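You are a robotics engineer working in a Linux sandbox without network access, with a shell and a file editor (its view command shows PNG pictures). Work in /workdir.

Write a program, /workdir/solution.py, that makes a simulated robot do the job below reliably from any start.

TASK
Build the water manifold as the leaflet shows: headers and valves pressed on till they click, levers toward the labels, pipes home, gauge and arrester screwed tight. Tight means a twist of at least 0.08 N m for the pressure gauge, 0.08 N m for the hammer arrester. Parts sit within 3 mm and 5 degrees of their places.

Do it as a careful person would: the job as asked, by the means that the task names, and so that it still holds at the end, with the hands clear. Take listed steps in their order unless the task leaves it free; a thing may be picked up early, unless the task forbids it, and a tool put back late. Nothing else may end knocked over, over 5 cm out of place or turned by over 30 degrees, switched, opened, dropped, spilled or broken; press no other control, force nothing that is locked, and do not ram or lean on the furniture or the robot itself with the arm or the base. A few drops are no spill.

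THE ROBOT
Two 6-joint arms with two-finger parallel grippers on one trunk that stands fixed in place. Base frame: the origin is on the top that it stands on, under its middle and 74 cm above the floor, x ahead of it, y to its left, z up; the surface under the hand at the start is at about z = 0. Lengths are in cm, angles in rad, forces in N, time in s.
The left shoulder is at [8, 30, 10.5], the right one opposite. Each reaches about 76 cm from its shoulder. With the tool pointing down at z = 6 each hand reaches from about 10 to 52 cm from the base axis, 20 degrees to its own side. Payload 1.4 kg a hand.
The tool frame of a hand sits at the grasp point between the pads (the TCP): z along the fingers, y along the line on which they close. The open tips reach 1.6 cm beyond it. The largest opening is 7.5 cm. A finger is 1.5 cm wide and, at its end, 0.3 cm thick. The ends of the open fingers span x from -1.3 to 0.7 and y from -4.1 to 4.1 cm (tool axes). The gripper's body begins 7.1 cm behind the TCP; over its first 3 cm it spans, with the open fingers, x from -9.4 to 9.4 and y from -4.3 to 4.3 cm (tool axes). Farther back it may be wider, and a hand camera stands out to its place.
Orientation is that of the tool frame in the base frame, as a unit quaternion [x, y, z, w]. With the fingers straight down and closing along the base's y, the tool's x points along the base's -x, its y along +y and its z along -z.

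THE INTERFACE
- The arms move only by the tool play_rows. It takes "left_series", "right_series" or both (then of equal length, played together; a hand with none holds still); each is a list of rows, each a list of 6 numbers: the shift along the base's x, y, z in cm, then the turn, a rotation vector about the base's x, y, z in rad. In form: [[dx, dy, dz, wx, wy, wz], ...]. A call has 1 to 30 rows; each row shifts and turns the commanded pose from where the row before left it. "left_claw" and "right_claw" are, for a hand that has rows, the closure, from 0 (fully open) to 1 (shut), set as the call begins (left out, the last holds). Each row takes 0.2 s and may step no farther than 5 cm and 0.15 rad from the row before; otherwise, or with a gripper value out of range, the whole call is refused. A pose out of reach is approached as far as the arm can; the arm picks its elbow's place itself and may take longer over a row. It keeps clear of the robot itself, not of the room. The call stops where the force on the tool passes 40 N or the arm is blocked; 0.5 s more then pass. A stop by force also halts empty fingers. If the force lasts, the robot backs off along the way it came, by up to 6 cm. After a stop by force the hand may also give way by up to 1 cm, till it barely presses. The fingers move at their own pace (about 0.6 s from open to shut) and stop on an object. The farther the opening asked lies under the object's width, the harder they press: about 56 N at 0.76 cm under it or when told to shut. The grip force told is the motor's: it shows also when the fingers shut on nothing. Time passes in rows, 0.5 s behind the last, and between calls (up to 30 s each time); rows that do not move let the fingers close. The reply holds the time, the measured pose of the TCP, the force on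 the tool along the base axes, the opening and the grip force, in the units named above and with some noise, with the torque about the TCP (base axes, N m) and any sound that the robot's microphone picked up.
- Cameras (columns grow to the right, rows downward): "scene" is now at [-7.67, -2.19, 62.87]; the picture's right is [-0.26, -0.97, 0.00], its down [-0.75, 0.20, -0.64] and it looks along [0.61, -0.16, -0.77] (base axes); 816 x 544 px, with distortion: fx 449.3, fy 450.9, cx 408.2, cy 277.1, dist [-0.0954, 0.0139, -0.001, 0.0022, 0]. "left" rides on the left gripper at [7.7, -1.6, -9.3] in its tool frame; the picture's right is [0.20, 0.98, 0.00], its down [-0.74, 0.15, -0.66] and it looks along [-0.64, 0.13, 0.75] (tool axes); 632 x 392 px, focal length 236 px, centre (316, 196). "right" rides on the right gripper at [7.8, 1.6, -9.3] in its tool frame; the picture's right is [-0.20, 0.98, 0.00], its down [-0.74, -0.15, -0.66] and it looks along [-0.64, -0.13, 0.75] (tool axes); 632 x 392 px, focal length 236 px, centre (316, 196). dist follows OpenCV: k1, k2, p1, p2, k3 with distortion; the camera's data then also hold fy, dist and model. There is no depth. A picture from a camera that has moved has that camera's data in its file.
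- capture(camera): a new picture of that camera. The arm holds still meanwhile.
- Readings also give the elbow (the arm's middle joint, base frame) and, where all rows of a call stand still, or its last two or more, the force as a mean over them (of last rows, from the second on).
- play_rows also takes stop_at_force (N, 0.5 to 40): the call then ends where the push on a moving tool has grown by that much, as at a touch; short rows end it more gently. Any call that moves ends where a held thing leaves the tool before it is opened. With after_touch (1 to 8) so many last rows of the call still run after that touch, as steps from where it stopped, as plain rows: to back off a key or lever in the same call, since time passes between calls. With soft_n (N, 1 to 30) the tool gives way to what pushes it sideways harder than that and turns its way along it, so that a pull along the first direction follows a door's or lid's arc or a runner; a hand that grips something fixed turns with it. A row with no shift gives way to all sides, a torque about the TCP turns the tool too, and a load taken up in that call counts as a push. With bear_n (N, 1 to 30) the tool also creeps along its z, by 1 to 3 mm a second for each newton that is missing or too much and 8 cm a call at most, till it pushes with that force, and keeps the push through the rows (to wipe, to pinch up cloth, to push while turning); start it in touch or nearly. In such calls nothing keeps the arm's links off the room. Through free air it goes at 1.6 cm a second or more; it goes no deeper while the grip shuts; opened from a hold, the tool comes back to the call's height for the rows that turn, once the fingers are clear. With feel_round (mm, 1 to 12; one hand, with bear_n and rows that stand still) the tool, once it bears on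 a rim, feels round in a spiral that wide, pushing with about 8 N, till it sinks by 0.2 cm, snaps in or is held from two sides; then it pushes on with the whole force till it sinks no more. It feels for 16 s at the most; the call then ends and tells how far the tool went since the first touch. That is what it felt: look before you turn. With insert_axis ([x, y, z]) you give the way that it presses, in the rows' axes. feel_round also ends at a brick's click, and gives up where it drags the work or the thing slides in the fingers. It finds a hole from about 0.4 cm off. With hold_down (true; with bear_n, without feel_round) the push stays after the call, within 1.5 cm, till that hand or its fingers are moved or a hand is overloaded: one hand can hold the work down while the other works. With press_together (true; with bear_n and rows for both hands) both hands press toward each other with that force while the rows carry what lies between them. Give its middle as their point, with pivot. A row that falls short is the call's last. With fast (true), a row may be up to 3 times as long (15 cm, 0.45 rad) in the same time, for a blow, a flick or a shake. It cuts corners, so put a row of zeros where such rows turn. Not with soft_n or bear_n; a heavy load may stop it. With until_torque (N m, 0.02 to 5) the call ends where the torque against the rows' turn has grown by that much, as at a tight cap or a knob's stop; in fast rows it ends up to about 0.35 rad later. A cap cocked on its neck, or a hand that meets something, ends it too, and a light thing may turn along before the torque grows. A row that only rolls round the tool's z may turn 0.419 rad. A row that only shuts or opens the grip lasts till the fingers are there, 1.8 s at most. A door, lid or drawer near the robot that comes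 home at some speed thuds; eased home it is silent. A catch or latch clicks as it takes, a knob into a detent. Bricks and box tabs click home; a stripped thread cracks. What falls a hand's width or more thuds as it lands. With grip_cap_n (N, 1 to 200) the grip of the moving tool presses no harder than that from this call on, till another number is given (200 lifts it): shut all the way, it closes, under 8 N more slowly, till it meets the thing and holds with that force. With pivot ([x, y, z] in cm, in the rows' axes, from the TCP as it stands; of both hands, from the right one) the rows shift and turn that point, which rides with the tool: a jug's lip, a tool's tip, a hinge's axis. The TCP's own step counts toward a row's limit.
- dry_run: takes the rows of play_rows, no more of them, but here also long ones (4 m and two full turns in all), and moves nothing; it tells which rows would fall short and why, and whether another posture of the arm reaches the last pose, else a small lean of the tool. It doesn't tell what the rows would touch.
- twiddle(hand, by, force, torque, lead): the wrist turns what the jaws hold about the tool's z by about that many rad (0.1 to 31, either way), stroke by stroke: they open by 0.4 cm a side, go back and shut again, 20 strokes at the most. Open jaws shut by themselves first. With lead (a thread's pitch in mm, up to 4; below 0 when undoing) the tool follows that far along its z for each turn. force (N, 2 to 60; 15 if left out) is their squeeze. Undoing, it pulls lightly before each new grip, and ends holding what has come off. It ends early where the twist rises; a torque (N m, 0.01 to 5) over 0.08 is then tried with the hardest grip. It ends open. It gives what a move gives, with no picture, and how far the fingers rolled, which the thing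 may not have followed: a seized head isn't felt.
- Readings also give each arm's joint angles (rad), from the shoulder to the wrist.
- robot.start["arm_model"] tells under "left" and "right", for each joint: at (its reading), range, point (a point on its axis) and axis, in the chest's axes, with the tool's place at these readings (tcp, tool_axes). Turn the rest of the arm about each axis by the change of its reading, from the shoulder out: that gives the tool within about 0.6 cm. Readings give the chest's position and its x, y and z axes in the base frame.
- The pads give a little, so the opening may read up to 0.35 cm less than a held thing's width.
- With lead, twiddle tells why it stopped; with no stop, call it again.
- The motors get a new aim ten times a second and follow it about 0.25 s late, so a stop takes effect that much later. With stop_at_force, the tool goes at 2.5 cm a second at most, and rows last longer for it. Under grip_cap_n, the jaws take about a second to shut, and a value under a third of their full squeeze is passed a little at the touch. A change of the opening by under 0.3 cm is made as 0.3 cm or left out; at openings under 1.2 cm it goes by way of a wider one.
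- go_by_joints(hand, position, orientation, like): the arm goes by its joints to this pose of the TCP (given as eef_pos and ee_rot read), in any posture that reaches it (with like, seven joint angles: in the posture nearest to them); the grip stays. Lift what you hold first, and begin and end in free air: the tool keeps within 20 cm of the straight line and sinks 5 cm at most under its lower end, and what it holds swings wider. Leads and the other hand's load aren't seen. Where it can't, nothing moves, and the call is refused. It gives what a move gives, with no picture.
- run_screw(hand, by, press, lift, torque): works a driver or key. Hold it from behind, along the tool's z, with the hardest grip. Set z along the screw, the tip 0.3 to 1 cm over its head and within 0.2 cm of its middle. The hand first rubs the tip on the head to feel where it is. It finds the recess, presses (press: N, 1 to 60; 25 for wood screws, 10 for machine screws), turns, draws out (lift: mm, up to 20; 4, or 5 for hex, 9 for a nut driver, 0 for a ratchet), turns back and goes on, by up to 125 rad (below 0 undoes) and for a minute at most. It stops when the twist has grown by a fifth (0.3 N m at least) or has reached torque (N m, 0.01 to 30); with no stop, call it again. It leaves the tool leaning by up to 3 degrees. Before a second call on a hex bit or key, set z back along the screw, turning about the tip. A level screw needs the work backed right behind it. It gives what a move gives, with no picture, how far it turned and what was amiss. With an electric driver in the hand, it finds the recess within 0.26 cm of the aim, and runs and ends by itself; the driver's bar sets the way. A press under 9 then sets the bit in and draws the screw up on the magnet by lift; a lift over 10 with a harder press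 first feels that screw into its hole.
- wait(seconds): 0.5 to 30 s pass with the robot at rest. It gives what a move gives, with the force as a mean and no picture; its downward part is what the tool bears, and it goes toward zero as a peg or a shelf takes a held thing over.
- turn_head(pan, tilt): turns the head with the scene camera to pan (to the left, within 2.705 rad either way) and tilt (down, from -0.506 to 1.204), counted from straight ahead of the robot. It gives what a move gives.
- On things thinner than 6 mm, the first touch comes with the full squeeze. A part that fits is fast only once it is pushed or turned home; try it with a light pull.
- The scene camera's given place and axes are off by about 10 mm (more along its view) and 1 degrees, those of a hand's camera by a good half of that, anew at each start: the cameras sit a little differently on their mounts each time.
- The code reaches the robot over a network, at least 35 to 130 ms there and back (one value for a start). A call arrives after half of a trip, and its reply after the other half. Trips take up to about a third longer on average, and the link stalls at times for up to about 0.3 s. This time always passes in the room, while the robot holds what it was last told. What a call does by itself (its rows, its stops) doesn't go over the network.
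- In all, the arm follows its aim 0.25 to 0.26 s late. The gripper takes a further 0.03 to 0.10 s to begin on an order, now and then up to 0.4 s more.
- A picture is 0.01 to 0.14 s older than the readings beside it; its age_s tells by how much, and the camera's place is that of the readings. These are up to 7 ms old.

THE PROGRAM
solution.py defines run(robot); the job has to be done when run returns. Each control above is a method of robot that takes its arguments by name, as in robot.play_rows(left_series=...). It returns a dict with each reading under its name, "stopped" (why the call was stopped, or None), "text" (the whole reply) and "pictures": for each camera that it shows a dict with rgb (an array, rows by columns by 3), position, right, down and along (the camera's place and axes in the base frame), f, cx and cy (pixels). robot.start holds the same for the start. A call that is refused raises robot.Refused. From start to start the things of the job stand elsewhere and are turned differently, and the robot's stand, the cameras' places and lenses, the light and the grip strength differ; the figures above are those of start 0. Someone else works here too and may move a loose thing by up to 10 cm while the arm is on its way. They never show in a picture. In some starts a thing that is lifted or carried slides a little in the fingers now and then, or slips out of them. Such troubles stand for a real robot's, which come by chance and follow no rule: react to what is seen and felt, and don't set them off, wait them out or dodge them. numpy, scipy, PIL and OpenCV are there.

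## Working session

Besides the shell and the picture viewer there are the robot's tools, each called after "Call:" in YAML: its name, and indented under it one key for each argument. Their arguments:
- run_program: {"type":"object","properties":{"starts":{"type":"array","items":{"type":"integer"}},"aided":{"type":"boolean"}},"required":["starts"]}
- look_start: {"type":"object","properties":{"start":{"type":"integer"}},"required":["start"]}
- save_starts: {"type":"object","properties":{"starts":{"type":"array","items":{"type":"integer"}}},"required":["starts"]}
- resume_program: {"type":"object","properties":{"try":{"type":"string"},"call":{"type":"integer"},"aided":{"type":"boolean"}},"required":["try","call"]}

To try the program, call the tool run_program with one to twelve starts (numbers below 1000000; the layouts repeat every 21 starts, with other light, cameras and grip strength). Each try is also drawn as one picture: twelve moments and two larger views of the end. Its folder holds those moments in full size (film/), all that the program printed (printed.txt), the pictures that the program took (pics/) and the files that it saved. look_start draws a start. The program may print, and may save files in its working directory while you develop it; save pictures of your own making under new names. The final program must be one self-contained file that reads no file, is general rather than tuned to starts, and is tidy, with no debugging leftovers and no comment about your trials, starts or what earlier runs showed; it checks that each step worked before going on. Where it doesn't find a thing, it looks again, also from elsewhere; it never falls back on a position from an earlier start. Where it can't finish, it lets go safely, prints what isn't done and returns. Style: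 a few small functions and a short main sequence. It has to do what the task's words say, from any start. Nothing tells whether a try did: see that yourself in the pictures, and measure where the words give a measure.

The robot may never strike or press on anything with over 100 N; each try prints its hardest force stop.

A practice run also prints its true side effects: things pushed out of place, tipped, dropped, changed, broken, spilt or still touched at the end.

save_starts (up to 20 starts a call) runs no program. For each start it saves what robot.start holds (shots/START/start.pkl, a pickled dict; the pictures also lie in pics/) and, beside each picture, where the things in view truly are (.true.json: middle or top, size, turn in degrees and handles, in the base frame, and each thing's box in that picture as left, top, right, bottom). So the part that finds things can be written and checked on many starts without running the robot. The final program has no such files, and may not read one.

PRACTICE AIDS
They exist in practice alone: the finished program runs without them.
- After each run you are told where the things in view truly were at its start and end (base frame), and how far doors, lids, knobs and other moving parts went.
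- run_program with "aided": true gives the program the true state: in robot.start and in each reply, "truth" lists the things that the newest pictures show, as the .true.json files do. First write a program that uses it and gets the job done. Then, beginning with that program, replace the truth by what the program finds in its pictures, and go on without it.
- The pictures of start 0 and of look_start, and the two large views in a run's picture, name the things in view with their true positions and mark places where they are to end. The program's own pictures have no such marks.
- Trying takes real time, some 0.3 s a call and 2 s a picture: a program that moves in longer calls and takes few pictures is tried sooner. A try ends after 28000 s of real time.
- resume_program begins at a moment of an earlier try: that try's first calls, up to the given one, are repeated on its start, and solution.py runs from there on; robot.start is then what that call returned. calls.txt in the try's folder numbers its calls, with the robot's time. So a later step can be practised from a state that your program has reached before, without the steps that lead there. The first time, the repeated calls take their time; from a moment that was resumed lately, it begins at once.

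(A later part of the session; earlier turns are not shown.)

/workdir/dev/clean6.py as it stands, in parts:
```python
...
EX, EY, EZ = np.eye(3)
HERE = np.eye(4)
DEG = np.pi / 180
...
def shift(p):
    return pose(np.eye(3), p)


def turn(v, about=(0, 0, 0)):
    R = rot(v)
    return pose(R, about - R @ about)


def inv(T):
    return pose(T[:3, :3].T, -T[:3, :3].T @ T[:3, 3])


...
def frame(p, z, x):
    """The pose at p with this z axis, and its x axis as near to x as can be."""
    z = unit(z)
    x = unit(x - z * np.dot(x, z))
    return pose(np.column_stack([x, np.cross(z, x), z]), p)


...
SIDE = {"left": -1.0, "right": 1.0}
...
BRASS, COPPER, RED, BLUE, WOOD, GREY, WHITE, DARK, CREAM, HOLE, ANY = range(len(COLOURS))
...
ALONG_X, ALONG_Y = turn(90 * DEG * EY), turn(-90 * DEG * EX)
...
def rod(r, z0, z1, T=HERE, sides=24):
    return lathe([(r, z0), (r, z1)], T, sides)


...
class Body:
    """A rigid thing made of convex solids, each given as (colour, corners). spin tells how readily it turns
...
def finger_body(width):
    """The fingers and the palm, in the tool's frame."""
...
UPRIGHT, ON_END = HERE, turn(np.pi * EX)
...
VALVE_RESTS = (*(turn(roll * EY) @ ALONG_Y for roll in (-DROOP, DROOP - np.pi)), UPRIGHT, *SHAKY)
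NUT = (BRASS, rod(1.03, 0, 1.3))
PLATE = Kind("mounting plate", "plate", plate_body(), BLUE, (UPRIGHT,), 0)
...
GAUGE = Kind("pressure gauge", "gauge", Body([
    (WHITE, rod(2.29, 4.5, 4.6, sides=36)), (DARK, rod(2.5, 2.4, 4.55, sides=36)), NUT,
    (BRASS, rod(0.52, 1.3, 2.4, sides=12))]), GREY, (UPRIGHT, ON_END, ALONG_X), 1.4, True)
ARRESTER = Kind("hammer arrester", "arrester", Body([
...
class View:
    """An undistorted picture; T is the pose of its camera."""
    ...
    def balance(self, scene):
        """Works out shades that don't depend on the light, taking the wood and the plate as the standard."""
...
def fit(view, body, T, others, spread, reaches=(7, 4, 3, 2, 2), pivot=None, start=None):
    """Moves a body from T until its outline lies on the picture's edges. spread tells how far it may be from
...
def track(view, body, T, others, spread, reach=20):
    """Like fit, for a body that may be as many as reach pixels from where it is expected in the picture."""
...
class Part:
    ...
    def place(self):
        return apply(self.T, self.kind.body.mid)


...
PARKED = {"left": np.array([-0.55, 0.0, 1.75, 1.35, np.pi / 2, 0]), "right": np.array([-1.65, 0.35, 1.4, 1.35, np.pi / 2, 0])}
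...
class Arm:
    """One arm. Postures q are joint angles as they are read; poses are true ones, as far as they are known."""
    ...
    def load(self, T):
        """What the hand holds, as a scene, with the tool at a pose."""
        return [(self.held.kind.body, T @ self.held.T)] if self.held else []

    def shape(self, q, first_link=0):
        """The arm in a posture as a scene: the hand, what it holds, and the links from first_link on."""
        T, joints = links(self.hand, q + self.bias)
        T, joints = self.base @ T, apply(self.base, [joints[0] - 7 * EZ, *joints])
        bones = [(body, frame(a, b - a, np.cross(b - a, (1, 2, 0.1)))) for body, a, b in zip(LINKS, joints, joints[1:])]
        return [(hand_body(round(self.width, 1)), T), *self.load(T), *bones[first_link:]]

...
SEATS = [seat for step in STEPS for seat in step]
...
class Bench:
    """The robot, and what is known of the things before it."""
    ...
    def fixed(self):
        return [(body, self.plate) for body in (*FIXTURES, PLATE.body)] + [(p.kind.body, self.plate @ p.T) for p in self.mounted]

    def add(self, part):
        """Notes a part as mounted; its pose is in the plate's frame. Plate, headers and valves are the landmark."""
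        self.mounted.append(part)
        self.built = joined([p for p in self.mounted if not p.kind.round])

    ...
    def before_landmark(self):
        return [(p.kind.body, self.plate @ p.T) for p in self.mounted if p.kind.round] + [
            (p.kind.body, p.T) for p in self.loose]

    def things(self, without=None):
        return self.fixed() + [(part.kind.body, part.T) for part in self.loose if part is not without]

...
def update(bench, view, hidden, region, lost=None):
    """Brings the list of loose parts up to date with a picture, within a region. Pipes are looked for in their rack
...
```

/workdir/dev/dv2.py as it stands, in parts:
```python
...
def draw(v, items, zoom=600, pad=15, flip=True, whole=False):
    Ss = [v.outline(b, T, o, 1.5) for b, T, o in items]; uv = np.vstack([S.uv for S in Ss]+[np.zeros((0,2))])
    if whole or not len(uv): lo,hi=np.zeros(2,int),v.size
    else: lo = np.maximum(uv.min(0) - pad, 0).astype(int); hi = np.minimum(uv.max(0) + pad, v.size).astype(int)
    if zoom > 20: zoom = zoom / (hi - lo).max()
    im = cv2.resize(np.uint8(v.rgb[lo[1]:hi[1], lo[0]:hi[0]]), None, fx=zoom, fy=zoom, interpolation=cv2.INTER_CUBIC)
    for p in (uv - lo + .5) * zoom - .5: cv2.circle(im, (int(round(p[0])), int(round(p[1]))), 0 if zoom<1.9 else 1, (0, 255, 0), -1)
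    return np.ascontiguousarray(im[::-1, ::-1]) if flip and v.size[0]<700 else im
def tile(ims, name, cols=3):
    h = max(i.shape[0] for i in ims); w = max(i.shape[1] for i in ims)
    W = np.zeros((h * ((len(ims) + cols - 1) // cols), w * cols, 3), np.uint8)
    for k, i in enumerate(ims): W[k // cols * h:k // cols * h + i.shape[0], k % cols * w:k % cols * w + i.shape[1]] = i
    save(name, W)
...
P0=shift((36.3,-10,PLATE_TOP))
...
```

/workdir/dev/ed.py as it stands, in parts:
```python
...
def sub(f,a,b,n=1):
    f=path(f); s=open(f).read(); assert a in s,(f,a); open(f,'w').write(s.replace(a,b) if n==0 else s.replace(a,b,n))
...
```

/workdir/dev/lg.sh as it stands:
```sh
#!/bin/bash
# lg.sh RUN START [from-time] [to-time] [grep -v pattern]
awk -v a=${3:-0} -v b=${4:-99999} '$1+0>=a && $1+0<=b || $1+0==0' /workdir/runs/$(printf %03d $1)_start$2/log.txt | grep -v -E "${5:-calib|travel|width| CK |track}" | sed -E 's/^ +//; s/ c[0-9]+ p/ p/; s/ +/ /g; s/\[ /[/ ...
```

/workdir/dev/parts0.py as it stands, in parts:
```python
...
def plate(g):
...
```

```bash
cd /workdir; cat dev/build.sh; cat dev/hooks.py; cat dev/dv2.py; cat dev/p1.py | head -60; cat dev/z2.py; cat dev/z3.py; cat dev/ed.py; cat dev/resume.txt
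```

```text
#!/bin/bash
# usage: build.sh [extra dev files...]; with no arguments builds the clean solution
cd /workdir
if [ $# = 0 ]; then cat src/*.py | grep -v -E '^\s*LOG\(' > solution.py; else cat src/*.py "$@" > solution.py; fi
python3 -m py_compile solution.py && wc -l solution.py
# ---- dev hooks
import pickle as _pk, time as _tm, os as _os, traceback as _tb
np.set_printoptions(precision=2, suppress=True, linewidth=200)
_log = open('log.txt', 'w'); _S = SimpleNamespace(t=0, n=0, pic=0, truth=None, bench=None, views=[], calls=0)
def LOG(*a):
    print('%6.1f c%d p%d' % (_S.t, _S.calls, _S.pic), *[('%.2f' % x if isinstance(x, (float, np.floating)) else x) for x in a], file=_log, flush=True)
def err(A, B):
    e = step_between(A, B); return '[%s|%s]' % (' '.join('%.2f' % x for x in e[:3]), ' '.join('%.1f' % x for x in e[3:] / DEG))
class Spy:
    def __init__(s, r):
        s.r = r; s.start = dict(r.start); s.Refused = r.Refused
        if 'left' not in s.start.get('pictures', {}): s.start['pictures'] = {h: r.capture(camera=h)['pictures'][h] for h in ('left', 'right')}
    def __getattr__(s, name):
        f = getattr(s.r, name)
        def g(**kw):
            out = f(**kw); _S.t = out.get('time', _S.t); _S.calls += 1
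            if name == 'capture': _S.pic += 1; _S.truth = out.get('truth')
            extra = [l for l in out['text'].split('\n') if l and not l.startswith(('left_', 'right_', 'chest', 'head', 'time', 'left joints', 'right joints', 'truth'))]
            extra = [l for l in extra if not l.startswith('stops so far')]
            if extra and name != 'capture': LOG('   say', name, ' / '.join(extra)[:300])
            return out
        return g
def wrap(name, after, owner=None):
    f = getattr(owner, name) if owner else globals()[name]
    def g(*a, **k):
        t0 = _tm.process_time(); out = f(*a, **k); after(out, _tm.process_time() - t0, *a, **k); return out
    if owner: setattr(owner, name, g)
    else: globals()[name] = g
def keep(tag, view, **kw):
    d = dict(tag=tag, rgb=np.uint8(view.rgb), focal=view.focal, centre=view.centre, T=view.T, truth=_S.truth, t=_S.t, **kw); b = _S.bench
    if b: d.update(plate=b.plate, mounted=[(p.kind.name, p.T) for p in b.mounted], loose=[(p.kind.name, p.T) for p in b.loose], arms=[dict(q=a.q, pose=a.pose, width=a.width, base=a.base, bias=a.bias, mount=a.mount, held=a.held and (a.held.kind.name, a.held.T)) for a in b.arms])
    _pk.dump(d, open('view%03d.pkl' % _S.pic, 'wb'))
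wrap('__init__', lambda o, dt, s, r: setattr(_S, 'bench', s), Bench)
wrap('hand_view', lambda o, dt, b, arm: keep(arm.hand, o[0]))
wrap('head_view', lambda o, dt, b: keep('scene', o[0]))
wrap('track', lambda o, dt, v, body, T, *a, **k: LOG('   track', len(body.solids), 'm', o.match, 'n', o.count, err(T, o.T), 'cpu', dt))
wrap('learn_mount', lambda o, dt, b, arm: LOG('mount', arm.hand, o, err(arm.told_mount, arm.mount)))
wrap('calibrate', lambda o, dt, arm, s: LOG('calib', arm.hand, len(s), arm.bias / DEG, err(HERE, arm.base), err(arm.finger_mount, arm.mount), 'cpu', dt))
wrap('travel', lambda o, dt, b, arm, q: LOG(' travel', arm.hand, arm.pose[:3, 3], 'miss', err(arm.pose_at(q), arm.pose), 'cpu', dt))
def _wt(arm):
    if not arm.held: return 0.0
    q = arm.q; a0 = inverse(arm.hand, arm.aim_for(q)) - arm.sag - q
    return float((inverse(arm.hand, arm.aim) - q)[:4] * STIFFNESS[:4] / BAND[:4] ** 2 / STIFFNESS[:4] @ a0[:4] / (a0[:4] / BAND[:4] ** 2 @ a0[:4]) * arm.held.kind.weight)
wrap('settle', lambda o, dt, arm, T, *a, **k: LOG(' settle', arm.hand, 'miss', err(T, arm.pose), 'F', arm.reply[arm.hand + '_force'], 'tare', arm.tare), Arm)
wrap('update', lambda o, dt, *a, **k: LOG('update', 'cpu', dt, '; '.join('%s %s %.2f' % (p.kind.name[:9], p.place.round(1), p.match) for p in o)))
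def _desc(m):
    if not m: return 'NONE'
    T = m.start @ m.grip.T; G = m.goal @ m.grip.T
    return '%s steps %d h%s w%.1f/%.1f tilt %.0f->%.0f to %s up%.0f cost %.1f' % (m.arm.hand, m.steps, np.round(m.grip.middle, 1), m.width, m.release, angle(T[:3, 2], -EZ) / DEG, angle(G[:3, 2], -EZ) / DEG, m.goal[:3, 3].round(0), m.goal[2, 2], m.cost)
wrap('plan', lambda o, dt, b, part, seat, *a: LOG('PLAN', part.kind.name, part.place, _desc(o), 'cpu', dt))
wrap('set_width', lambda o, dt, arm, w, **k: LOG(' width', w, '->', arm.width, 'grip', arm.reply[arm.hand + '_finger_force']), Arm)
def _true_of(kind, near):
    W = _S.bench.plate @ inv(shift((36.3, -10, PLATE_TOP)))
    c = [(norm(apply(W, t['centre']) - near), apply(W, t['centre']), t) for t in _S.truth or [] if t['name'] == kind.name]
    return min(c, key=lambda x: x[0]) if c else None
def _held(o, dt, b, arm, *a):
    p = apply(arm.pose @ arm.held.T, arm.held.kind.body.mid); t = _true_of(arm.held.kind, p)
    if t: LOG('   held est-true', p - t[1], 'true', t[2]['centre'], 'yaw', t[2]['yaw'], 'tilt', t[2]['tilt'])
wrap('look_at_load', _held)
def _left(o, dt, b, arm, move, seat):
    p = apply(b.plate @ seat.T, seat.kind.body.mid); t = _true_of(seat.kind, p)
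    if t: LOG('DONE', seat.kind.name, 'true-seat', t[1] - p, 'true', t[2]['centre'], 'yaw', t[2]['yaw'], 'tilt', t[2]['tilt'], t[2]['foot_top_z'])
wrap('fit_on', _left); wrap('screw_tight', lambda o, dt, b, seat: _left(o, dt, b, 0, 0, seat))
def _ck(o, dt, b, *a):
    if any(x.held for x in b.arms): return
    _pk.dump(dict(plate=b.plate, mounted=[SEATS.index(p) for p in b.mounted], loose=[(p.kind.name, p.T, p.match, p.sure) for p in b.loose], pic=_S.pic, calls=_S.calls,
        arms=[{k: v for k, v in vars(x).items() if k not in ('robot', 'reply')} for x in b.arms], slack={SEATS.index(k): v for k, v in b.slack.items()}, rest={k: v for k, v in vars(b).items() if k not in ('robot', 'arms', 'plate', 'built', 'mounted', 'loose', 'slack')}), open('ck%d.pkl' % _S.calls, 'wb')); LOG('CK', _S.calls)
wrap('advance', _ck)
_prepare = prepare
def prepare(b):
    robot = b.robot
    if robot.start['time'] < 1:
        _prepare(b); LOG('STOCK', [k.name for k in KINDS if b.misses(k)], len(b.loose)); _ck(0, 0, b); return
    c = [d for f in open('/workdir/dev/resume.txt').read().split() for d in [_pk.load(open('/workdir/runs/' + f, 'rb'))]]
    d = min(c, key=lambda d: sum(norm(a['told'][:3, 3] - robot.start[a['hand'] + '_eef_pos']) for a in d['arms']))
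    vars(b).update(d['rest']); b.plate = d['plate']
    _S.calls, _S.pic = d['calls'], d['pic']
    b.slack = {SEATS[k]: v for k, v in d['slack'].items()}
    for k in d['mounted']: b.add(SEATS[k])
    b.loose = [Part([k for k in KINDS if k.name == n][0], *r) for n, *r in d['loose']]
    for x, a in zip(b.arms, d['arms']): vars(x).update({k: v for k, v in a.items() if k not in ('told', 'aim', 'width')})
_advance = advance
def advance(b, step):
    if step and _S.t - _S.last > 1200: LOG('TIMEOUT'); raise KeyboardInterrupt
    n = len(b.mounted) - len(b.slack); _advance(b, step)
    if len(b.mounted) - len(b.slack) > n: _S.last = _S.t
_stand_clear = stand_clear
def stand_clear(b):
    import sys
    if sys.exc_info()[0] is not KeyboardInterrupt: _stand_clear(b)
_run = run
def run(robot):
    _S.last = robot.start['time'] + 200
    try: _run(Spy(robot))
    except BaseException: LOG(_tb.format_exc()); print(_tb.format_exc()[-300:])
    LOG('cpu total', _tm.process_time())
import os
os.environ['OPENBLAS_NUM_THREADS']='1'
import sys,glob,json,pickle,time
from PIL import Image
for _f in sorted(glob.glob('/workdir/src/*.py')): exec(compile(open(_f).read(),_f,'exec'))
np.set_printoptions(precision=3, suppress=True, linewidth=170)
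def rundir(n,s='*'): return sorted(glob.glob(f'/workdir/runs/{n:03d}_start{s}'))[0]
def save(n,a): Image.fromarray(np.uint8(a)).save(f'/workdir/v/{n}.png')
def truth(s):
    return list({(t['name'],tuple(t['centre'])):t for f in glob.glob(f'/workdir/shots/{s}/pics/*.true.json') for t in json.load(open(f))['things']}.values())
def draw(v, items, zoom=600, pad=15, flip=True, whole=False):
    Ss = [v.outline(b, T, o, 1.5) for b, T, o in items]; uv = np.vstack([S.uv for S in Ss]+[np.zeros((0,2))])
    if whole or not len(uv): lo,hi=np.zeros(2,int),v.size
    else: lo = np.maximum(uv.min(0) - pad, 0).astype(int); hi = np.minimum(uv.max(0) + pad, v.size).astype(int)
    if zoom > 20: zoom = zoom / (hi - lo).max()
    im = cv2.resize(np.uint8(v.rgb[lo[1]:hi[1], lo[0]:hi[0]]), None, fx=zoom, fy=zoom, interpolation=cv2.INTER_CUBIC)
    for p in (uv - lo + .5) * zoom - .5: cv2.circle(im, (int(round(p[0])), int(round(p[1]))), 0 if zoom<1.9 else 1, (0, 255, 0), -1)
    return np.ascontiguousarray(im[::-1, ::-1]) if flip and v.size[0]<700 else im
def tile(ims, name, cols=3):
    h = max(i.shape[0] for i in ims); w = max(i.shape[1] for i in ims)
    W = np.zeros((h * ((len(ims) + cols - 1) // cols), w * cols, 3), np.uint8)
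    for k, i in enumerate(ims): W[k // cols * h:k // cols * h + i.shape[0], k % cols * w:k % cols * w + i.shape[1]] = i
    save(name, W)
def ortho(v,x0,x1,y0,y1,z,s=20):
    X,Y=np.meshgrid(np.arange(x1,x0,-1/s),np.arange(y1,y0,-1/s),indexing='ij')
    uv=v.project(np.stack([X,Y,X*0+z],-1)).astype(np.float32)
    return np.uint8(np.clip(cv2.remap(v.rgb,uv[...,0],uv[...,1],cv2.INTER_CUBIC),0,255))
P0=shift((36.3,-10,PLATE_TOP))
def kind_of(name): return [k for k in KINDS if k.name==name][0]
def load_view(f):
    d=pickle.load(open(f,'rb')); v=View.__new__(View); v.rgb=np.float32(d['rgb']); v.focal=d['focal']; v.centre=d['centre']; v.T=d['T']; v.size=np.array(v.rgb.shape[1::-1])
    b=Bench.__new__(Bench); b.plate=d['plate']; b.mounted=[Part(kind_of(n),T) for n,T in d['mounted']]; b.loose=[Part(kind_of(n),T) for n,T in d['loose']]; b.arms=[]
    b.vacated=[]; b.looks=[]; b.slack={}
    b.built=joined([p for p in b.mounted if not p.kind.round])
    for h,a in zip(SIDE,d['arms']):
        A=Arm.__new__(Arm); A.hand=h; A.told=forward(h,a['q']); A.width=a['width']; A.base=a['base']; A.bias=a['bias']; A.mount=a['mount']; A.held=a['held'] and Part(kind_of(a['held'][0]),a['held'][1]); b.arms.append(A)
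    if d['tag']=='scene': hid=[p for A in b.arms for p in A.shape(A.q)]; A=None
    else: A=b.arms[d['tag']=='right']; hid=[(finger_body(round(A.width,2)),A.pose)]+A.load(A.pose)
    v.balance(b.things()+hid)
    return SimpleNamespace(v=v,b=b,hid=hid,arm=A,d=d,W=b.plate@inv(P0))
def est_truth(p,W):
    """centre, yaw, tilt of a found part in the truth's terms"""
    T=inv(W)@p.T; return apply(T,p.kind.body.mid), np.degrees(np.arccos(T[2,2]))
PAL=np.uint8([(230,200,0),(220,110,50),(255,0,0),(0,60,255),(110,85,60),(150,150,150),(255,255,255),(0,0,0),(250,240,200),(60,90,60)])
exec(open('/workdir/dev/dv2.py').read())
def desc(m,part=None):
    if not m: return 'NONE'
    T=m.start@m.grip.T; G=m.goal@m.grip.T
    return '%s steps %d h%s w%.1f/%.1f tilt %.0f->%.0f to %s up%.0f cost %.1f'%(m.arm.hand,m.steps,np.round(m.grip.middle,1),m.width,m.release,angle(T[:3,2],-EZ)/DEG,angle(G[:3,2],-EZ)/DEG,m.goal[:3,3].round(0),m.goal[2,2],m.cost)
def load_ck(f):
    d=pickle.load(open(f,'rb')); b=Bench.__new__(Bench); vars(b).update(d['rest']); b.looks=[]; b.plate,b.mounted,b.arms,b.built,b.slack=d['plate'],[],[],PLATE.body,{}
    for k in d['mounted']: b.add(SEATS[k])
    b.loose=[Part(kind_of(n),*r) for n,*r in d['loose']]
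    for a in d['arms']: x=Arm.__new__(Arm); x.shunned=[]; vars(x).update(a); x.told=forward(x.hand,PARKED[x.hand]); b.arms.append(x)
    return b
if __name__=='__main__':
    b=load_ck('/workdir/runs/013_start1/ck43.pkl')
    for seat in SEATS[:6]+SEATS[10:11]:
        c=[p for p in b.loose if p.kind is seat.kind]
        if not c: print(' no',seat.kind.name); b.add(seat); continue
        part=c[0]
        for i in range(4):
            t0=time.time(); m=plan(b,part,seat); print(' ',seat.kind.name[:12],part.place.round(0),desc(m,part),'cpu %.1f'%(time.time()-t0))
            if not m: break
            b.loose.remove(part); m.arm.hold(Part(part.kind,inv(m.grip.T)),m.grip); m.arm.width=m.grip.width
            t0=time.time(); m2=plan(b,Part(part.kind,shift(4*EZ)@m.start),seat,m.arm); print('     held',desc(m2),'cpu %.1f'%(time.time()-t0)); m.arm.hold(None)
            if m2.final: break
            part.T=m2.goal; b.loose.append(part)
        b.add(seat)
import sys,glob,json,numpy as np,cv2
from PIL import Image
r,s=sys.argv[1:3]; cols=int(sys.argv[3]); sc=float(sys.argv[4]); ims=[]
for p in sys.argv[5:]:
    f=glob.glob(f'/workdir/runs/{int(r):03d}_start{s}/pics/{int(p):03d}_*.png')[0]
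    im=np.array(Image.open(f).convert('RGB')); 
    if 'scene' not in f: im=np.ascontiguousarray(im[::-1,::-1])
    im=cv2.resize(im,(int(632*sc),int(392*sc)),interpolation=cv2.INTER_AREA)
    j=json.load(open(f[:-4]+'.json'))
    cv2.putText(im,f.split('/')[-1][:-4]+' %s'%np.round(j['position']).astype(int),(3,14),0,0.45,(0,255,0),1); ims.append(im)
while len(ims)%cols: ims.append(ims[0]*0)
Image.fromarray(np.vstack([np.hstack(ims[k:k+cols]) for k in range(0,len(ims),cols)])).save('/workdir/v/a.png')
from dv2 import *
D='/workdir/runs/028_start85/pics/'
def cam(n):
    j=json.load(open(D+n+'.json')); return pose(Rotation.from_matrix(np.column_stack([j['right'],j['down'],j['along']])).as_matrix(),j['position'])
L=load_view('/workdir/runs/027_start43/view154.pkl'); b=L.b
print([p.kind.name[:8] for p in b.mounted], b.plate[:3,3])
b.plate=P0.copy()
for a in b.arms: a.bias=np.zeros(6); a.base=HERE; a.shunned=[]; a.held=None
for p in b.loose: p.T=inv(L.W)@p.T
mount=frame((7.7,-1.6,-9.3),(-0.64,0.13,0.75),(0.20,0.98,0))
A=b.arms[0]
for n in ('975_left','996_left','1021_left'):
    T=cam(n)@inv(mount); A.told=T; A.width=5.4
    print(n,T[:3,3],A.q,leeway(A.q))
    obstacles=b.obstacles(A); goal=PARKED['left']
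    def climb(q,height): return [q,*(raised(A,q,step) for step in range(height,0,-6)[::-1])]
    for a,c in ((0,0),(4,4),(0,7),(7,0),(8,8),(13,5),(5,13),(13,13),(19,19),(26,26)):
        route=climb(A.q,a)+climb(goal,c)[::-1]
        ln=abs(np.diff(route,axis=0)*(1.2,1.2,1,.8,.8,.7)).max(1).sum()
        print('  ',a,c,round(shortfall(A,route,obstacles,9),2),'rows',int(3+ln/0.075),[forward('left',q)[:3,3].round(0).tolist() for q in route[1:4]])
def path(f): return f if '/' in f or f.endswith('.py') else '/workdir/src/%s.py' % f
def sub(f,a,b,n=1):
    f=path(f); s=open(f).read(); assert a in s,(f,a); open(f,'w').write(s.replace(a,b) if n==0 else s.replace(a,b,n))
def between(f,a,b,new):
    f=path(f); s=open(f).read(); i=s.index(a); j=s.index(b,i) if b else len(s); open(f,'w').write(s[:i]+new+s[j:])
018_start13/ck166.pkl 018_start11/ck279.pkl 018_start2/ck964.pkl
```

```bash
cd /workdir; ls runs | tail -60; cat runs/028_start79/printed.txt | tail -40; cat runs/028_start85/printed.txt | tail -30; for s in 76 77 78 80 81 82 83 84 86 87; do echo == $s; cat runs/028_start$s/printed.txt; done; df -h /workdir
```

```text
023_start12
023_start13
023_start16
023_start2
023_start4
023_start5
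023_start6
023_start7
023_start8
023_start9
024_start0
024_start10
024_start14
024_start15
024_start17
024_start18
024_start19
024_start20
024_start28
024_start3
024_start30
024_start34
025_start17
026_start10
026_start17
026_start22
026_start23
026_start25
026_start26
026_start27
026_start29
026_start30
026_start32
026_start33
026_start37
027_start31
027_start38
027_start43
027_start44
027_start46
027_start47
027_start48
027_start50
027_start51
027_start53
027_start54
027_start58
028_start76
028_start77
028_start78
028_start79
028_start80
028_start81
028_start82
028_start83
028_start84
028_start85
028_start86
028_start87
029_start1
Trying again: the pressure gauge isn't where it was
Trying again: the pressure gauge isn't where it was
Trying again: the pressure gauge isn't where it was
Trying again: the pressure gauge isn't where it was
Trying again: the pressure gauge isn't where it was
Trying again: the pressure gauge isn't where it was
Trying again: the pressure gauge isn't where it was
Trying again: the pressure gauge isn't where it was
Stopped: the pressure gauge isn't where it was
Not done: pressure gauge, red lever valve, red lever valve, blue lever valve, blue lever valve, blue lever valve, blue lever valve, red plastic pipe, red plastic pipe, blue plastic pipe, blue plastic pipe, blue plastic pipe, white plastic pipe
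Trying again: there is no room for the right hand
Trying again: there is no room for the right hand
Trying again: the blue lever valve isn't where it was
Trying again: the blue lever valve isn't where it was
Trying again: stopped in row 5 (right hand): the held thing left the tool; the commanded pose is now the measured one
Trying again: the left hand doesn't get to its place
Trying again: something is in the fingers' way
Trying again: the left hand doesn't get to its place
Trying again: the blue lever valve can't be lined up
Trying again: something is in the fingers' way
Trying again: something is in the fingers' way
Trying again: stopped in row 22 (right hand): the held thing left the tool; the commanded pose is now the measured one
Trying again: stopped in row 5 (right hand): the force on the tool passed its limit at 42 N (the readings are from after the stop); the commanded pose is now the measured one
Trying again: the blue lever valve can't be lined up
Trying again: there is no room for the left hand
Trying again: the blue lever valve isn't where it was
Trying again: the blue lever valve can't be lined up
Trying again: the blue lever valve can't be lined up
Trying again: there is no room for the right hand
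Trying again: the blue lever valve can't be lined up
Trying again: the blue lever valve can't be lined up
Trying again: the blue lever valve can't be lined up
Trying again: there is no room for the left hand
Trying again: the blue lever valve isn't where it was
Trying again: the blue lever valve isn't where it was
Trying again: the blue lever valve can't be lined up
Trying again: the blue lever valve can't be lined up
Trying again: the blue lever valve isn't where it was
Stopped: the blue lever valve isn't where it was
Not done: blue lever valve, blue lever valve, red plastic pipe, red plastic pipe, blue plastic pipe, blue plastic pipe, blue plastic pipe, white plastic pipe
== 76
Trying again: the blue lever valve isn't where it was
Trying again: something is in the fingers' way
The manifold is built.
== 77
Trying again: there is no room for the left hand
Trying again: no clear way for the left arm
Trying again: no clear way for the left arm
Trying again: no clear way for the left arm
Trying again: the left hand doesn't get to its place
Trying again: stopped in row 3 (right hand): the arm was blocked; the commanded pose is now the measured one
Trying again: the right hand doesn't get to its place
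Trying again: the right hand doesn't get to its place
Trying again: the right hand doesn't get to its place
The manifold is built.
== 78
Trying again: the cold water header didn't go in
The manifold is built.
== 80
Trying again: stopped in row 6 (left hand): the held thing left the tool; the commanded pose is now the measured one
Trying again: stopped in row 7 (right hand): the held thing left the tool; the commanded pose is now the measured one
Trying again: the red lever valve isn't where it was
Trying again: stopped in row 5 (right hand): the held thing left the tool; the commanded pose is now the measured one
The manifold is built.
== 81
Trying again: the red lever valve isn't where it was
Trying again: the red lever valve isn't where it was
Trying again: there is no room for the right hand
Trying again: there is no room for the right hand
Trying again: the red lever valve isn't where it was
Trying again: the red lever valve isn't where it was
Trying again: the red lever valve isn't where it was
Trying again: something is in the fingers' way
The manifold is built.
== 82
Trying again: the right hand doesn't get to its place
Trying again: something is in the fingers' way
Trying again: the blue lever valve isn't where it was
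Trying again: the blue lever valve isn't where it was
The manifold is built.
== 83
Trying again: the blue lever valve isn't where it was
Trying again: the blue lever valve isn't where it was
Trying again: stopped in row 8 (right hand): the arm was blocked; the commanded pose is now the measured one
Trying again: the red plastic pipe didn't go in
Trying again: stopped in row 8 (right hand): the arm was blocked; the commanded pose is now the measured one
The manifold is built.
== 84
Trying again: there is no room for the right hand
Trying again: the blue lever valve isn't where it was
The manifold is built.
== 86
The manifold is built.
== 87
Trying again: the hot water header can't be lined up
The manifold is built.
Filesystem      Size  Used Avail Use% Mounted on
/dev/vda        252G   20G   63G  24% /
```

```bash
cd /workdir; cat dev/ex9.py; cat runs/029_start1/log.txt | cut -c1-420 | head -70; grep -h "out of reach" runs/027_*/log.txt | cut -c1-330 | head -12; grep -h "out of reach" runs/027_*/log.txt | wc -l
```

```text
np.set_printoptions(precision=2, suppress=True, linewidth=200)
def say(tag, r, A=None):
    extra=[l for l in r['text'].split('\n') if l and not l.startswith(('left_', 'right_', 'chest', 'head', 'time', 'left joints', 'right joints', 'truth','stops so'))]
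    print(tag, r.get('time'), r.get('left_eef_pos'), ' / '.join(extra)[:420])
def run(robot):
    b=Bench(robot); L,R=b.arms
    def go(A,q):
        A.follow([q]); print('at',A.told[:3,3],'aim',A.aim[:3,3])
    R.follow([raised(R,R.q,8),raised(R,PARKED['right'],8),PARKED['right']])
    q=np.array([1.606,0.831,0.964,1.301,1.846,-1.745]); T=forward('left',q)
    L.set_width(5.4)
    L.follow([raised(L,L.q,10),L.posture_for(shift((3,6,12))@T)]); print(L.told[:3,3])
    L.follow([L.posture_for(shift((3,6,2))@T)]); print(L.told[:3,3],L.aim[:3,3])
    rows=[[-0.3,-1,0,0,0,0]]*14+[[0.3,1,0,0,0,0]]*14
    d=robot.dry_run(left_series=rows); print('dry keys',list(d),d['text'][:900])
    d=robot.dry_run(left_series=[[0,0,3,0,0,0]]); print('dry ok',d['text'][:500])
    r=robot.play_rows(left_series=rows); say('rows',r); print('stopped',r['stopped'])
    r=robot.play_rows(left_series=[[0]*6]*3); say('zero',r)
    for k in range(4):
        r=robot.play_rows(left_series=[[0,1,0,0,0,0]]*2); say('back2',r)
    r=robot.play_rows(left_series=[[0,-1,0,0,0,0]]*8+[[0,-4.5,0,0,0,0]]*3); say('in again',r); L.note(r)
    for dz in (0,1):
        try:
            P=shift((0,0,dz))@L.told
            r=robot.go_by_joints(hand='left',position=P[:3,3].tolist(),orientation=Rotation.from_matrix(P[:3,:3]).as_quat().tolist()); say('joints',r)
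        except robot.Refused as e: print('refused',str(e)[:300])
    r=robot.play_rows(left_series=[[0,0,1,0,0,0]]*8); say('up8',r)
    r=robot.play_rows(left_series=[[0,1,0,0,0,0]]*8); say('back8',r)
  89.5 c31 p14    say play_rows right hand out of reach, approached as far as the arm can: row 28 (row 28: the arm would meet the robot's body; short by 0.3 cm and 0.105 rad)
  91.3 c33 p14    say play_rows right hand out of reach, approached as far as the arm can: row 2 (row 2: the arm would meet the robot's body; short by 0.5 cm and 0.105 rad)
1643.5 c600 p111    say play_rows right hand out of reach, approached as far as the arm can: row 1 (row 1: the arm would meet the robot's body; short by 0.3 cm and 0.0 rad) / the right forearm leant on something, up to 21 N
1645.2 c602 p111    say play_rows right hand out of reach, approached as far as the arm can: row 1 (row 1: the arm would meet the robot's body; short by 0.5 cm and 0.035 rad) / the right forearm leant on something, up to 11 N
1646.8 c604 p111    say play_rows right hand out of reach, approached as far as the arm can: row 1 (row 1: the arm would meet the robot's body; short by 0.5 cm and 0.035 rad) / the right forearm leant on something, up to 12 N
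1086.8 c419 p74    say play_rows right hand out of reach, approached as far as the arm can: row 22 (row 22: the arm would meet the robot's body; short by 0.2 cm and 0.087 rad)
1088.4 c421 p74    say play_rows right hand out of reach, approached as far as the arm can: row 1 (row 1: the arm would meet the robot's body; short by 0.4 cm and 0.14 rad)
1090.7 c424 p74    say play_rows right hand out of reach, approached as far as the arm can: row 1 (row 1: the arm would meet the robot's body; short by 0.4 cm and 0.035 rad)
1093.2 c427 p75    say play_rows right hand out of reach, approached as far as the arm can: row 1 (row 1: the arm would meet the robot's body; short by 0.5 cm and 0.14 rad)
1094.8 c429 p75    say play_rows right hand out of reach, approached as far as the arm can: row 1 (row 1: the arm would meet the robot's body; short by 0.5 cm and 0.14 rad)
1096.3 c431 p75    say play_rows right hand out of reach, approached as far as the arm can: row 1 (row 1: the arm would meet the robot's body; short by 0.5 cm and 0.14 rad)
1097.9 c433 p75    say play_rows right hand out of reach, approached as far as the arm can: row 1 (row 1: the arm would meet the robot's body; short by 0.5 cm and 0.14 rad)
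78cat: runs/029_start1/log.txt: No such file or directory
```

```bash
cd /workdir; cat runs/029_start1/printed.txt | cut -c1-700; for s in 31 38 43 44 46 47 48 50 51 53 54 58; do echo "$s: $(grep -c 'out of reach' runs/027_start$s/log.txt) $(grep -c 'leant on' runs/027_start$s/log.txt)"; done; grep -h "leant on" runs/027_*/log.txt | cut -c1-250 | head
```

```text
[ 15.98 -14.74  20.23]
[ 16.02 -12.72   8.41] [ 16.07 -12.94   9.52]
dry keys ['stopped', 'text', 'left hand would fall short', 'truth', 'pictures'] left hand would fall short: row 10, 11, 12, 13, 14 (row 10: joint 4 at its end (1 is at the shoulder); short by 1.2 cm and 0.0 rad; another posture of the arm reaches the last pose)
dry ok every row is in reach
rows 26.9 [13.79, -22.07, 10.4] left hand out of reach, approached as far as the arm can: row 10 (row 10: joint 4 at its end (1 is at the shoulder); short by 1.2 cm and 0.0 rad)
stopped None
zero 28.1 [13.78, -22.19, 10.55] 
back2 29.1 [13.79, -19.38, 8.4] 
back2 30.1 [13.76, -17.4, 8.19] 
back2 31.1 [13.74, -15.51, 8.32] 
back2 32.1 [13.73, -13.47, 8.39] 
in again 34.5 [13.54, -22.45, 9.83] left hand out of reach, approached as far as the arm can: row 9 (row 9: joint 4 at its end (1 is at the shoulder); short by 4.2 cm and 0.0 rad)
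joints 35.3 [13.59, -22.42, 9.86] 
joints 36.1 [13.59, -23.1, 12.12] 
up8 36.9 [13.66, -22.8, 11.23] left hand out of reach, approached as far as the arm can: row 1 (row 1: joint 4 at its end (1 is at the shoulder); short by 0.7 cm and 0.0 rad)
back8 39.1 [13.76, -13.87, 10.05] 
31: 0 0
38: 5 7
43: 29 0
44: 4 0
46: 8 0
47: 4 0
48: 2 0
50: 8 0
51: 0 0
53: 3 0
54: 4 0
58: 11 2
1642.7 c599 p111    say play_rows the right forearm leant on something, up to 27 N
1643.5 c600 p111    say play_rows right hand out of reach, approached as far as the arm can: row 1 (row 1: the arm would meet the robot's body; short by 0.3 cm and 0.0 rad) / the right forearm leant on something, up to 21 N
1644.3 c601 p111    say go_by_joints the right forearm leant on something, up to 14 N
1645.2 c602 p111    say play_rows right hand out of reach, approached as far as the arm can: row 1 (row 1: the arm would meet the robot's body; short by 0.5 cm and 0.035 rad) / the right forearm leant on something, up to 11 N
1646.0 c603 p111    say go_by_joints the right forearm leant on something, up to 11 N
1646.8 c604 p111    say play_rows right hand out of reach, approached as far as the arm can: row 1 (row 1: the arm would meet the robot's body; short by 0.5 cm and 0.035 rad) / the right forearm leant on something, up to 12 N
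1647.7 c605 p111    say go_by_joints the right forearm leant on something, up to 12 N
1043.5 c417 p71    say play_rows right hand out of reach, approached as far as the arm can: row 1 (row 1: the arm would meet the robot's body; short by 1.9 cm and 0.035 rad) / the right forearm leant on something, up to 5 N
1044.3 c418 p71    say go_by_joints the right forearm leant on something, up to 4 N
```

```bash
cd /workdir/dev; W=230 ./lg.sh 027 38 1615 1660 "calib| CK |track"; echo; W=230 ./lg.sh 027 58 1020 1050 "calib| CK |track"; echo; W=200 ./lg.sh 027 43 1075 1125 "calib| CK |track" | head -50
```

```text
awk: fatal: cannot open file `/workdir/runs/023_start38/log.txt' for reading: No such file or directory
awk: fatal: cannot open file `/workdir/runs/023_start58/log.txt' for reading: No such file or directory
awk: fatal: cannot open file `/workdir/runs/023_start43/log.txt' for reading: No such file or directory
```

```bash
cd /workdir/dev; cat lg.sh; W=230 ./lg.sh 27 38 1615 1660 "calib| CK |track"; echo; W=230 ./lg.sh 27 58 1020 1050 "calib| CK |track"; echo; W=200 ./lg.sh 27 43 1075 1125 "calib| CK |track" | head -50
```

```text
#!/bin/bash
# lg.sh RUN START [from-time] [to-time] [grep -v pattern]
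awk -v a=${3:-0} -v b=${4:-99999} '$1+0>=a && $1+0<=b || $1+0==0' /workdir/runs/$(printf %03d $1)_start$2/log.txt | grep -v -E "${5:-calib|travel|width| CK |track}" | sed -E 's/^ +//; s/ c[0-9]+ p/ p/; s/ +/ /g; s/\[ /[/g; s/ cpu [0-9.]+//' | cut -c1-${W:-190}
1640.3 p110 travel right [22.03 -9.37 11.16] miss [0.29 -0.18 -0.00|0.2 -0.4 -0.1]
1640.3 p111 load [0.68, 0.52, 0.48, 0.61, 0.43, 0.61, 0.44] 7 0.68 113 [-0.00 -0.03 0.02|1.6 -0.3 -0.5]
1640.3 p111 held est-true [-0.01 -0.02 0.05] true [22.9, -10.2, 8.2] yaw 150.00 tilt 2
1642.7 p111 say play_rows the right forearm leant on something, up to 27 N
1643.5 p111 say play_rows right hand out of reach, approached as far as the arm can: row 1 (row 1: the arm would meet the robot's body; short by 0.3 cm and 0.0 rad) / the right forearm leant on something, up to 21 N
1644.3 p111 say go_by_joints the right forearm leant on something, up to 14 N
1644.3 p111 settle right miss [0.98 0.64 0.92|5.4 -0.9 -2.0] F [-0.2, 1.0, -2.4] tare 0.75
1645.2 p111 say play_rows right hand out of reach, approached as far as the arm can: row 1 (row 1: the arm would meet the robot's body; short by 0.5 cm and 0.035 rad) / the right forearm leant on something, up to 11 N
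1646.0 p111 say go_by_joints the right forearm leant on something, up to 11 N
1646.0 p111 settle right miss [0.99 0.58 1.01|5.9 -1.2 -2.1] F [0.5, 0.3, -1.6] tare 0.75
1646.8 p111 say play_rows right hand out of reach, approached as far as the arm can: row 1 (row 1: the arm would meet the robot's body; short by 0.5 cm and 0.035 rad) / the right forearm leant on something, up to 12 N
1647.7 p111 say go_by_joints the right forearm leant on something, up to 12 N
1647.7 p111 settle right miss [0.99 0.57 1.13|5.6 -1.4 -2.4] F [0.1, -0.3, -1.4] tare 0.75
1649.5 p111 width 5.42 -> 5.42 grip 0.00
1652.3 p111 width 7.50 -> 7.49 grip 0.10
1656.1 p111 travel right [19.98 -9.39 15.87] miss [0.08 -0.06 -0.05|-0.4 -0.8 -0.2]
1656.1 p112 update blue leve [17.3 -20.7 1.7] 0.84; blue plas [23.6 5.3 5.4] 0.96; blue leve [24.6 -8.4 4.3] 0.49
1656.1 p112 PLAN blue lever valve [24.55 -8.41 4.32] left steps 1 h[0. 0. 5.4] w4.3/4.3 tilt 18->18 to [33. -1. 5.] up1 cost 0.6

1040.0 p70 travel right [23.12 -5.17 11.22] miss [0.16 0.07 0.75|0.7 -2.1 -0.3]
1040.0 p71 load [0.88, 0.66, 0.6, 0.85, 0.35, 0.73, 0.39] 7 0.88 96 [0.12 0.01 0.16|2.0 0.3 -1.4]
1040.0 p71 held est-true [-0.06 0.18 0.16] true [23.0, -5.1, 8.9] yaw -176.00 tilt 3
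1041.9 p71 say play_rows right hand out of reach, approached as far as the arm can: row 5 (row 5: the arm would meet the robot's body; short by 0.8 cm and 0.017 rad)
1043.5 p71 say play_rows right hand out of reach, approached as far as the arm can: row 1 (row 1: the arm would meet the robot's body; short by 1.9 cm and 0.035 rad) / the right forearm leant on something, up to 5 N
1044.3 p71 say go_by_joints the right forearm leant on something, up to 4 N
1044.3 p71 settle right miss [0.27 -0.04 2.36|0.1 -3.0 0.5] F [1.9, -2.1, -1.7] tare 1.60
1045.2 p71 say play_rows right hand out of reach, approached as far as the arm can: row 1 (row 1: the arm would meet the robot's body; short by 2.0 cm and 0.035 rad)
1046.0 p71 settle right miss [0.30 -0.03 2.49|0.2 -3.5 0.4] F [1.9, -1.2, -1.4] tare 1.60
1046.8 p71 say play_rows right hand out of reach, approached as far as the arm can: row 1 (row 1: the arm would meet the robot's body; short by 2.1 cm and 0.035 rad)
1047.6 p71 settle right miss [0.36 -0.08 2.62|0.4 -3.9 0.2] F [-0.5, 0.7, -1.5] tare 1.60
1049.4 p71 width 5.23 -> 5.17 grip 0.00

1081.4 p74 width 4.62 -> 4.65 grip 0.10
1086.8 p74 say play_rows right hand out of reach, approached as far as the arm can: row 22 (row 22: the arm would meet the robot's body; short by 0.2 cm and 0.087 rad)
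1088.4 p74 say play_rows right hand out of reach, approached as far as the arm can: row 1 (row 1: the arm would meet the robot's body; short by 0.4 cm and 0.14 rad)
1090.7 p74 say play_rows right hand out of reach, approached as far as the arm can: row 1 (row 1: the arm would meet the robot's body; short by 0.4 cm and 0.035 rad)
1091.5 p74 travel right [19.86 -25.59 10.3 ] miss [-4.26 1.08 3.54|10.7 47.3 -74.6]
1091.5 p75 pre 0.94 [-0.24 0.15 0.01] [0.21 -0.05 0.11]
1093.2 p75 say play_rows right hand out of reach, approached as far as the arm can: row 1 (row 1: the arm would meet the robot's body; short by 0.5 cm and 0.14 rad)
1094.0 p75 settle right miss [-3.99 0.92 4.04|10.6 47.4 -74.6] F [-0.9, -1.2, -0.6] tare 0.86
1094.8 p75 say play_rows right hand out of reach, approached as far as the arm can: row 1 (row 1: the arm would meet the robot's body; short by 0.5 cm and 0.14 rad)
1095.5 p75 settle right miss [-3.99 0.92 4.04|10.6 47.4 -74.6] F [-0.6, -0.3, -1.1] tare 0.86
1096.3 p75 say play_rows right hand out of reach, approached as far as the arm can: row 1 (row 1: the arm would meet the robot's body; short by 0.5 cm and 0.14 rad)
1097.1 p75 settle right miss [-3.99 0.92 4.04|10.6 47.4 -74.6] F [0.5, -0.7, 0.1] tare 0.86
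1097.9 p75 say play_rows right hand out of reach, approached as far as the arm can: row 1 (row 1: the arm would meet the robot's body; short by 0.5 cm and 0.14 rad)
1098.7 p75 settle right miss [-3.99 0.93 4.04|10.5 47.3 -74.6] F [-0.5, -1.2, 0.1] tare 0.86
1099.5 p75 say play_rows right hand out of reach, approached as far as the arm can: row 1 (row 1: the arm would meet the robot's body; short by 0.5 cm and 0.14 rad)
1100.3 p75 settle right miss [-3.98 0.94 4.05|10.5 47.3 -74.6] F [-0.7, -0.4, -0.2] tare 0.86
1100.3 p75 SETBACK the right hand doesn't get to its place
1101.3 p75 width 7.50 -> 7.45 grip 0.00
1104.1 p75 travel right [23.42 -27.74 13.69] miss [-0.13 0.15 0.02|0.4 -0.0 0.6]
1104.1 p76 update red lever [24.1 -24.5 2. ] 0.78
1104.1 p76 PLAN red lever valve [24.08 -24.53 2. ] right steps 2 h[-0.5 -0.1 3.9] w4.4/5.4 tilt 37->54 to [24. -5. 1.] up1 cost 2.5
1115.0 p76 width 4.42 -> 4.45 grip 0.00
1117.7 p76 travel right [23.97 -25.21 6.82] miss [-0.16 0.29 0.18|0.4 0.2 0.4]
1117.7 p77 pre 0.90 [0.25 -0.19 0.05] [-0.29 0.07 -0.8 ]
1121.0 p77 settle right miss [-0.00 0.19 0.16|0.6 -0.1 -0.0] F [0.0, 0.5, -1.1] tare 0.48
```

```bash
cd /workdir/dev; ls ../runs/028_start79/pics | grep png | tr '\n' ' ' | cut -c1-1500; python3 z2.py 28 79 3 0.8 301 304 315 310 312 320 329 331 324
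```

```text
000_left.png 000_right.png 000_scene.png 003_scene.png 004_scene.png 005_left.png 007_right.png 011_scene.png 014_left.png 016_left.png 019_left.png 023_left.png 025_left.png 028_left.png 030_left.png 036_right.png 040_right.png 045_right.png 049_right.png 051_right.png 054_right.png 057_right.png 059_right.png 062_right.png 065_right.png 067_right.png 071_left.png 075_left.png 083_left.png 086_left.png 089_left.png 091_left.png 094_left.png 096_left.png 098_left.png 100_left.png 104_left.png 112_left.png 116_left.png 120_left.png 128_left.png 131_left.png 134_left.png 136_left.png 138_left.png 141_left.png 143_left.png 146_left.png 155_left.png 159_left.png 163_left.png 166_left.png 175_left.png 178_left.png 191_right.png 198_right.png 201_right.png 204_right.png 206_right.png 209_right.png 213_right.png 291_right.png 297_left.png 301_left.png 304_left.png 307_scene.png 310_right.png 312_right.png 315_left.png 317_scene.png 320_right.png 324_left.png 326_scene.png 329_right.png 331_right.png 333_scene.png 336_right.png 339_scene.png 343_right.png 346_right.png 351_left.png 353_scene.png 355_right.png 357_scene.png 360_right.png 363_scene.png 365_right.png 368_left.png 370_scene.png 373_right.png 376_right.png 379_left.png 381_scene.png 384_right.png 387_scene.png 389_right.png 391_scene.png 395_right.png 398_right.png 401_scene.png 403_right.png 405_scene.png 407_right.png 409_scene.png 413_right.png 416_right.png 419_scene.png 421_right.png 423_scene.png 425_right.png 427_s
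```

View /workdir/v/a.png

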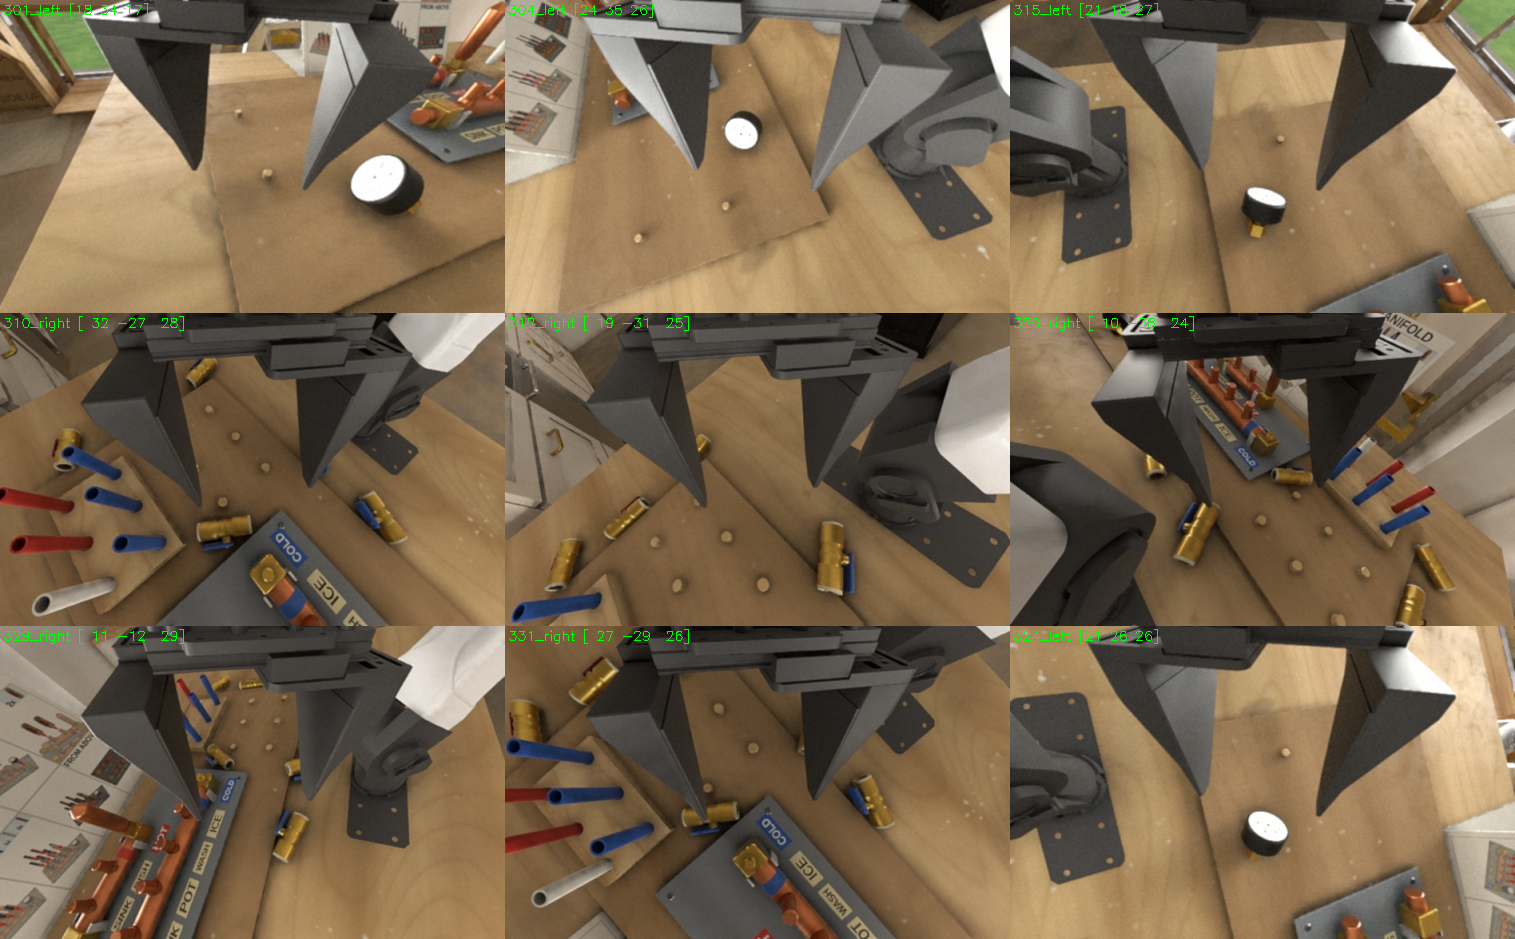

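```bash
cd /workdir/dev; python3 - <<'E'
from ed import *
sub('30_kit','''(BRASS, rod(0.52, 1.3, 2.4, sides=12))]), GREY, (UPRIGHT, ON_END, ALONG_X), 1.4, True)''','''(BRASS, rod(0.52, 1.3, 2.4, sides=12))]), GREY, (UPRIGHT, ON_END, ALONG_X, LEANING), 1.4, True)''')
sub('30_kit','''NUT = (BRASS''','''LEANING = turn(58.5 * DEG * EY)  # the gauge on the edges of its nut and its case
NUT = (BRASS''')
E
cat > z4.py <<'E'
from dv2 import *
D='/workdir/runs/028_start79/pics/'
def pic(n):
    j=json.load(open(D+n+'.json')); j['rgb']=np.array(Image.open(D+n+'.png').convert('RGB')); return j
b=Bench.__new__(Bench); b.plate=P0.copy(); b.site=P0.copy(); b.mounted=[]; b.loose=[]; b.arms=[]; b.vacated=[]; b.looks=[]; b.slack={}
for s in SEATS[:3]: b.add(s)
M={'left':frame((7.7,-1.6,-9.3),(-0.64,0.13,0.75),(0.20,0.98,0)),'right':frame((7.8,1.6,-9.3),(-0.64,-0.13,0.75),(-0.20,0.98,0))}
ims=[]
for n in sys.argv[1:]:
    v=View(pic(n)); h=n.split('_')[1]
    if h=='scene':
        hid=[]
        for hand in SIDE:
            A=Arm.__new__(Arm); A.hand=hand; A.base=HERE; A.bias=np.zeros(6); A.width=7.5; A.held=None; hid+=A.shape(PARKED[hand])
        v.balance(b.fixed()+hid)
        seen=track(v,b.built,b.plate,hid+b.before_landmark(),(1.5,1.5,1.5,.03,.03,.03)); v.T=b.plate@inv(seen.T)@v.T
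    else:
        tool=v.T@inv(M[h]); fingers=Body(finger_body(7.5).solids[:6]); hid=[(finger_body(7.5),tool)]
        v.balance(b.things()+hid)
        f=max([fit(v,fingers,tool,[],(1,1,1,.005,.005,.005),(16,10,6,4,3,2,2),start=tool@shift(p)) for p in ((0,0,0),(.6,0,-.6),(-.6,0,.6),(0,0,-1))],key=lambda f:f.match)
        hid=[(finger_body(7.5),f.T)]; v.balance(b.things()+hid)
    b.loose=[]; t0=time.time()
    found=update(b,v,hid,anywhere)
    print(n,'%.1fs'%(time.time()-t0),'; '.join('%s %s %.2f tilt %.0f'%(p.kind.name[:9],p.place.round(1),p.match,np.degrees(np.arccos(p.T[2,2]))) for p in found if p.kind is GAUGE))
    im=draw(v,[(p.kind.body,p.T,[]) for p in found],0.8 if h!='scene' else 0.6,whole=True); ims.append(im)
tile(ims,'a',3)
E
python3 z4.py 301_left 304_left 315_left 324_left 351_left 307_scene 310_right 312_right 320_right 329_right 331_right 336_right
```

```text
301_left 1.1s pressure  [25.1 18.3  3. ] 0.72 tilt 60
304_left 1.4s pressure  [24.9 17.8  3. ] 0.75 tilt 59
315_left 0.9s pressure  [24.3 18.6  3. ] 0.74 tilt 60
324_left 1.2s pressure  [24.4 18.8  3.1] 0.65 tilt 64
351_left 0.9s pressure  [24.4 18.7  3. ] 0.74 tilt 59
307_scene 2.2s pressure  [24.3 19.1  3. ] 0.73 tilt 58; pressure  [ 31.5 -25.3   4.3] 0.52 tilt 91
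310_right 2.2s 
312_right 2.0s 
320_right 2.3s 
329_right 2.2s pressure  [ 28.4 -51.3   3.5] 0.34 tilt 93
331_right 2.3s 
336_right 2.0s 
```

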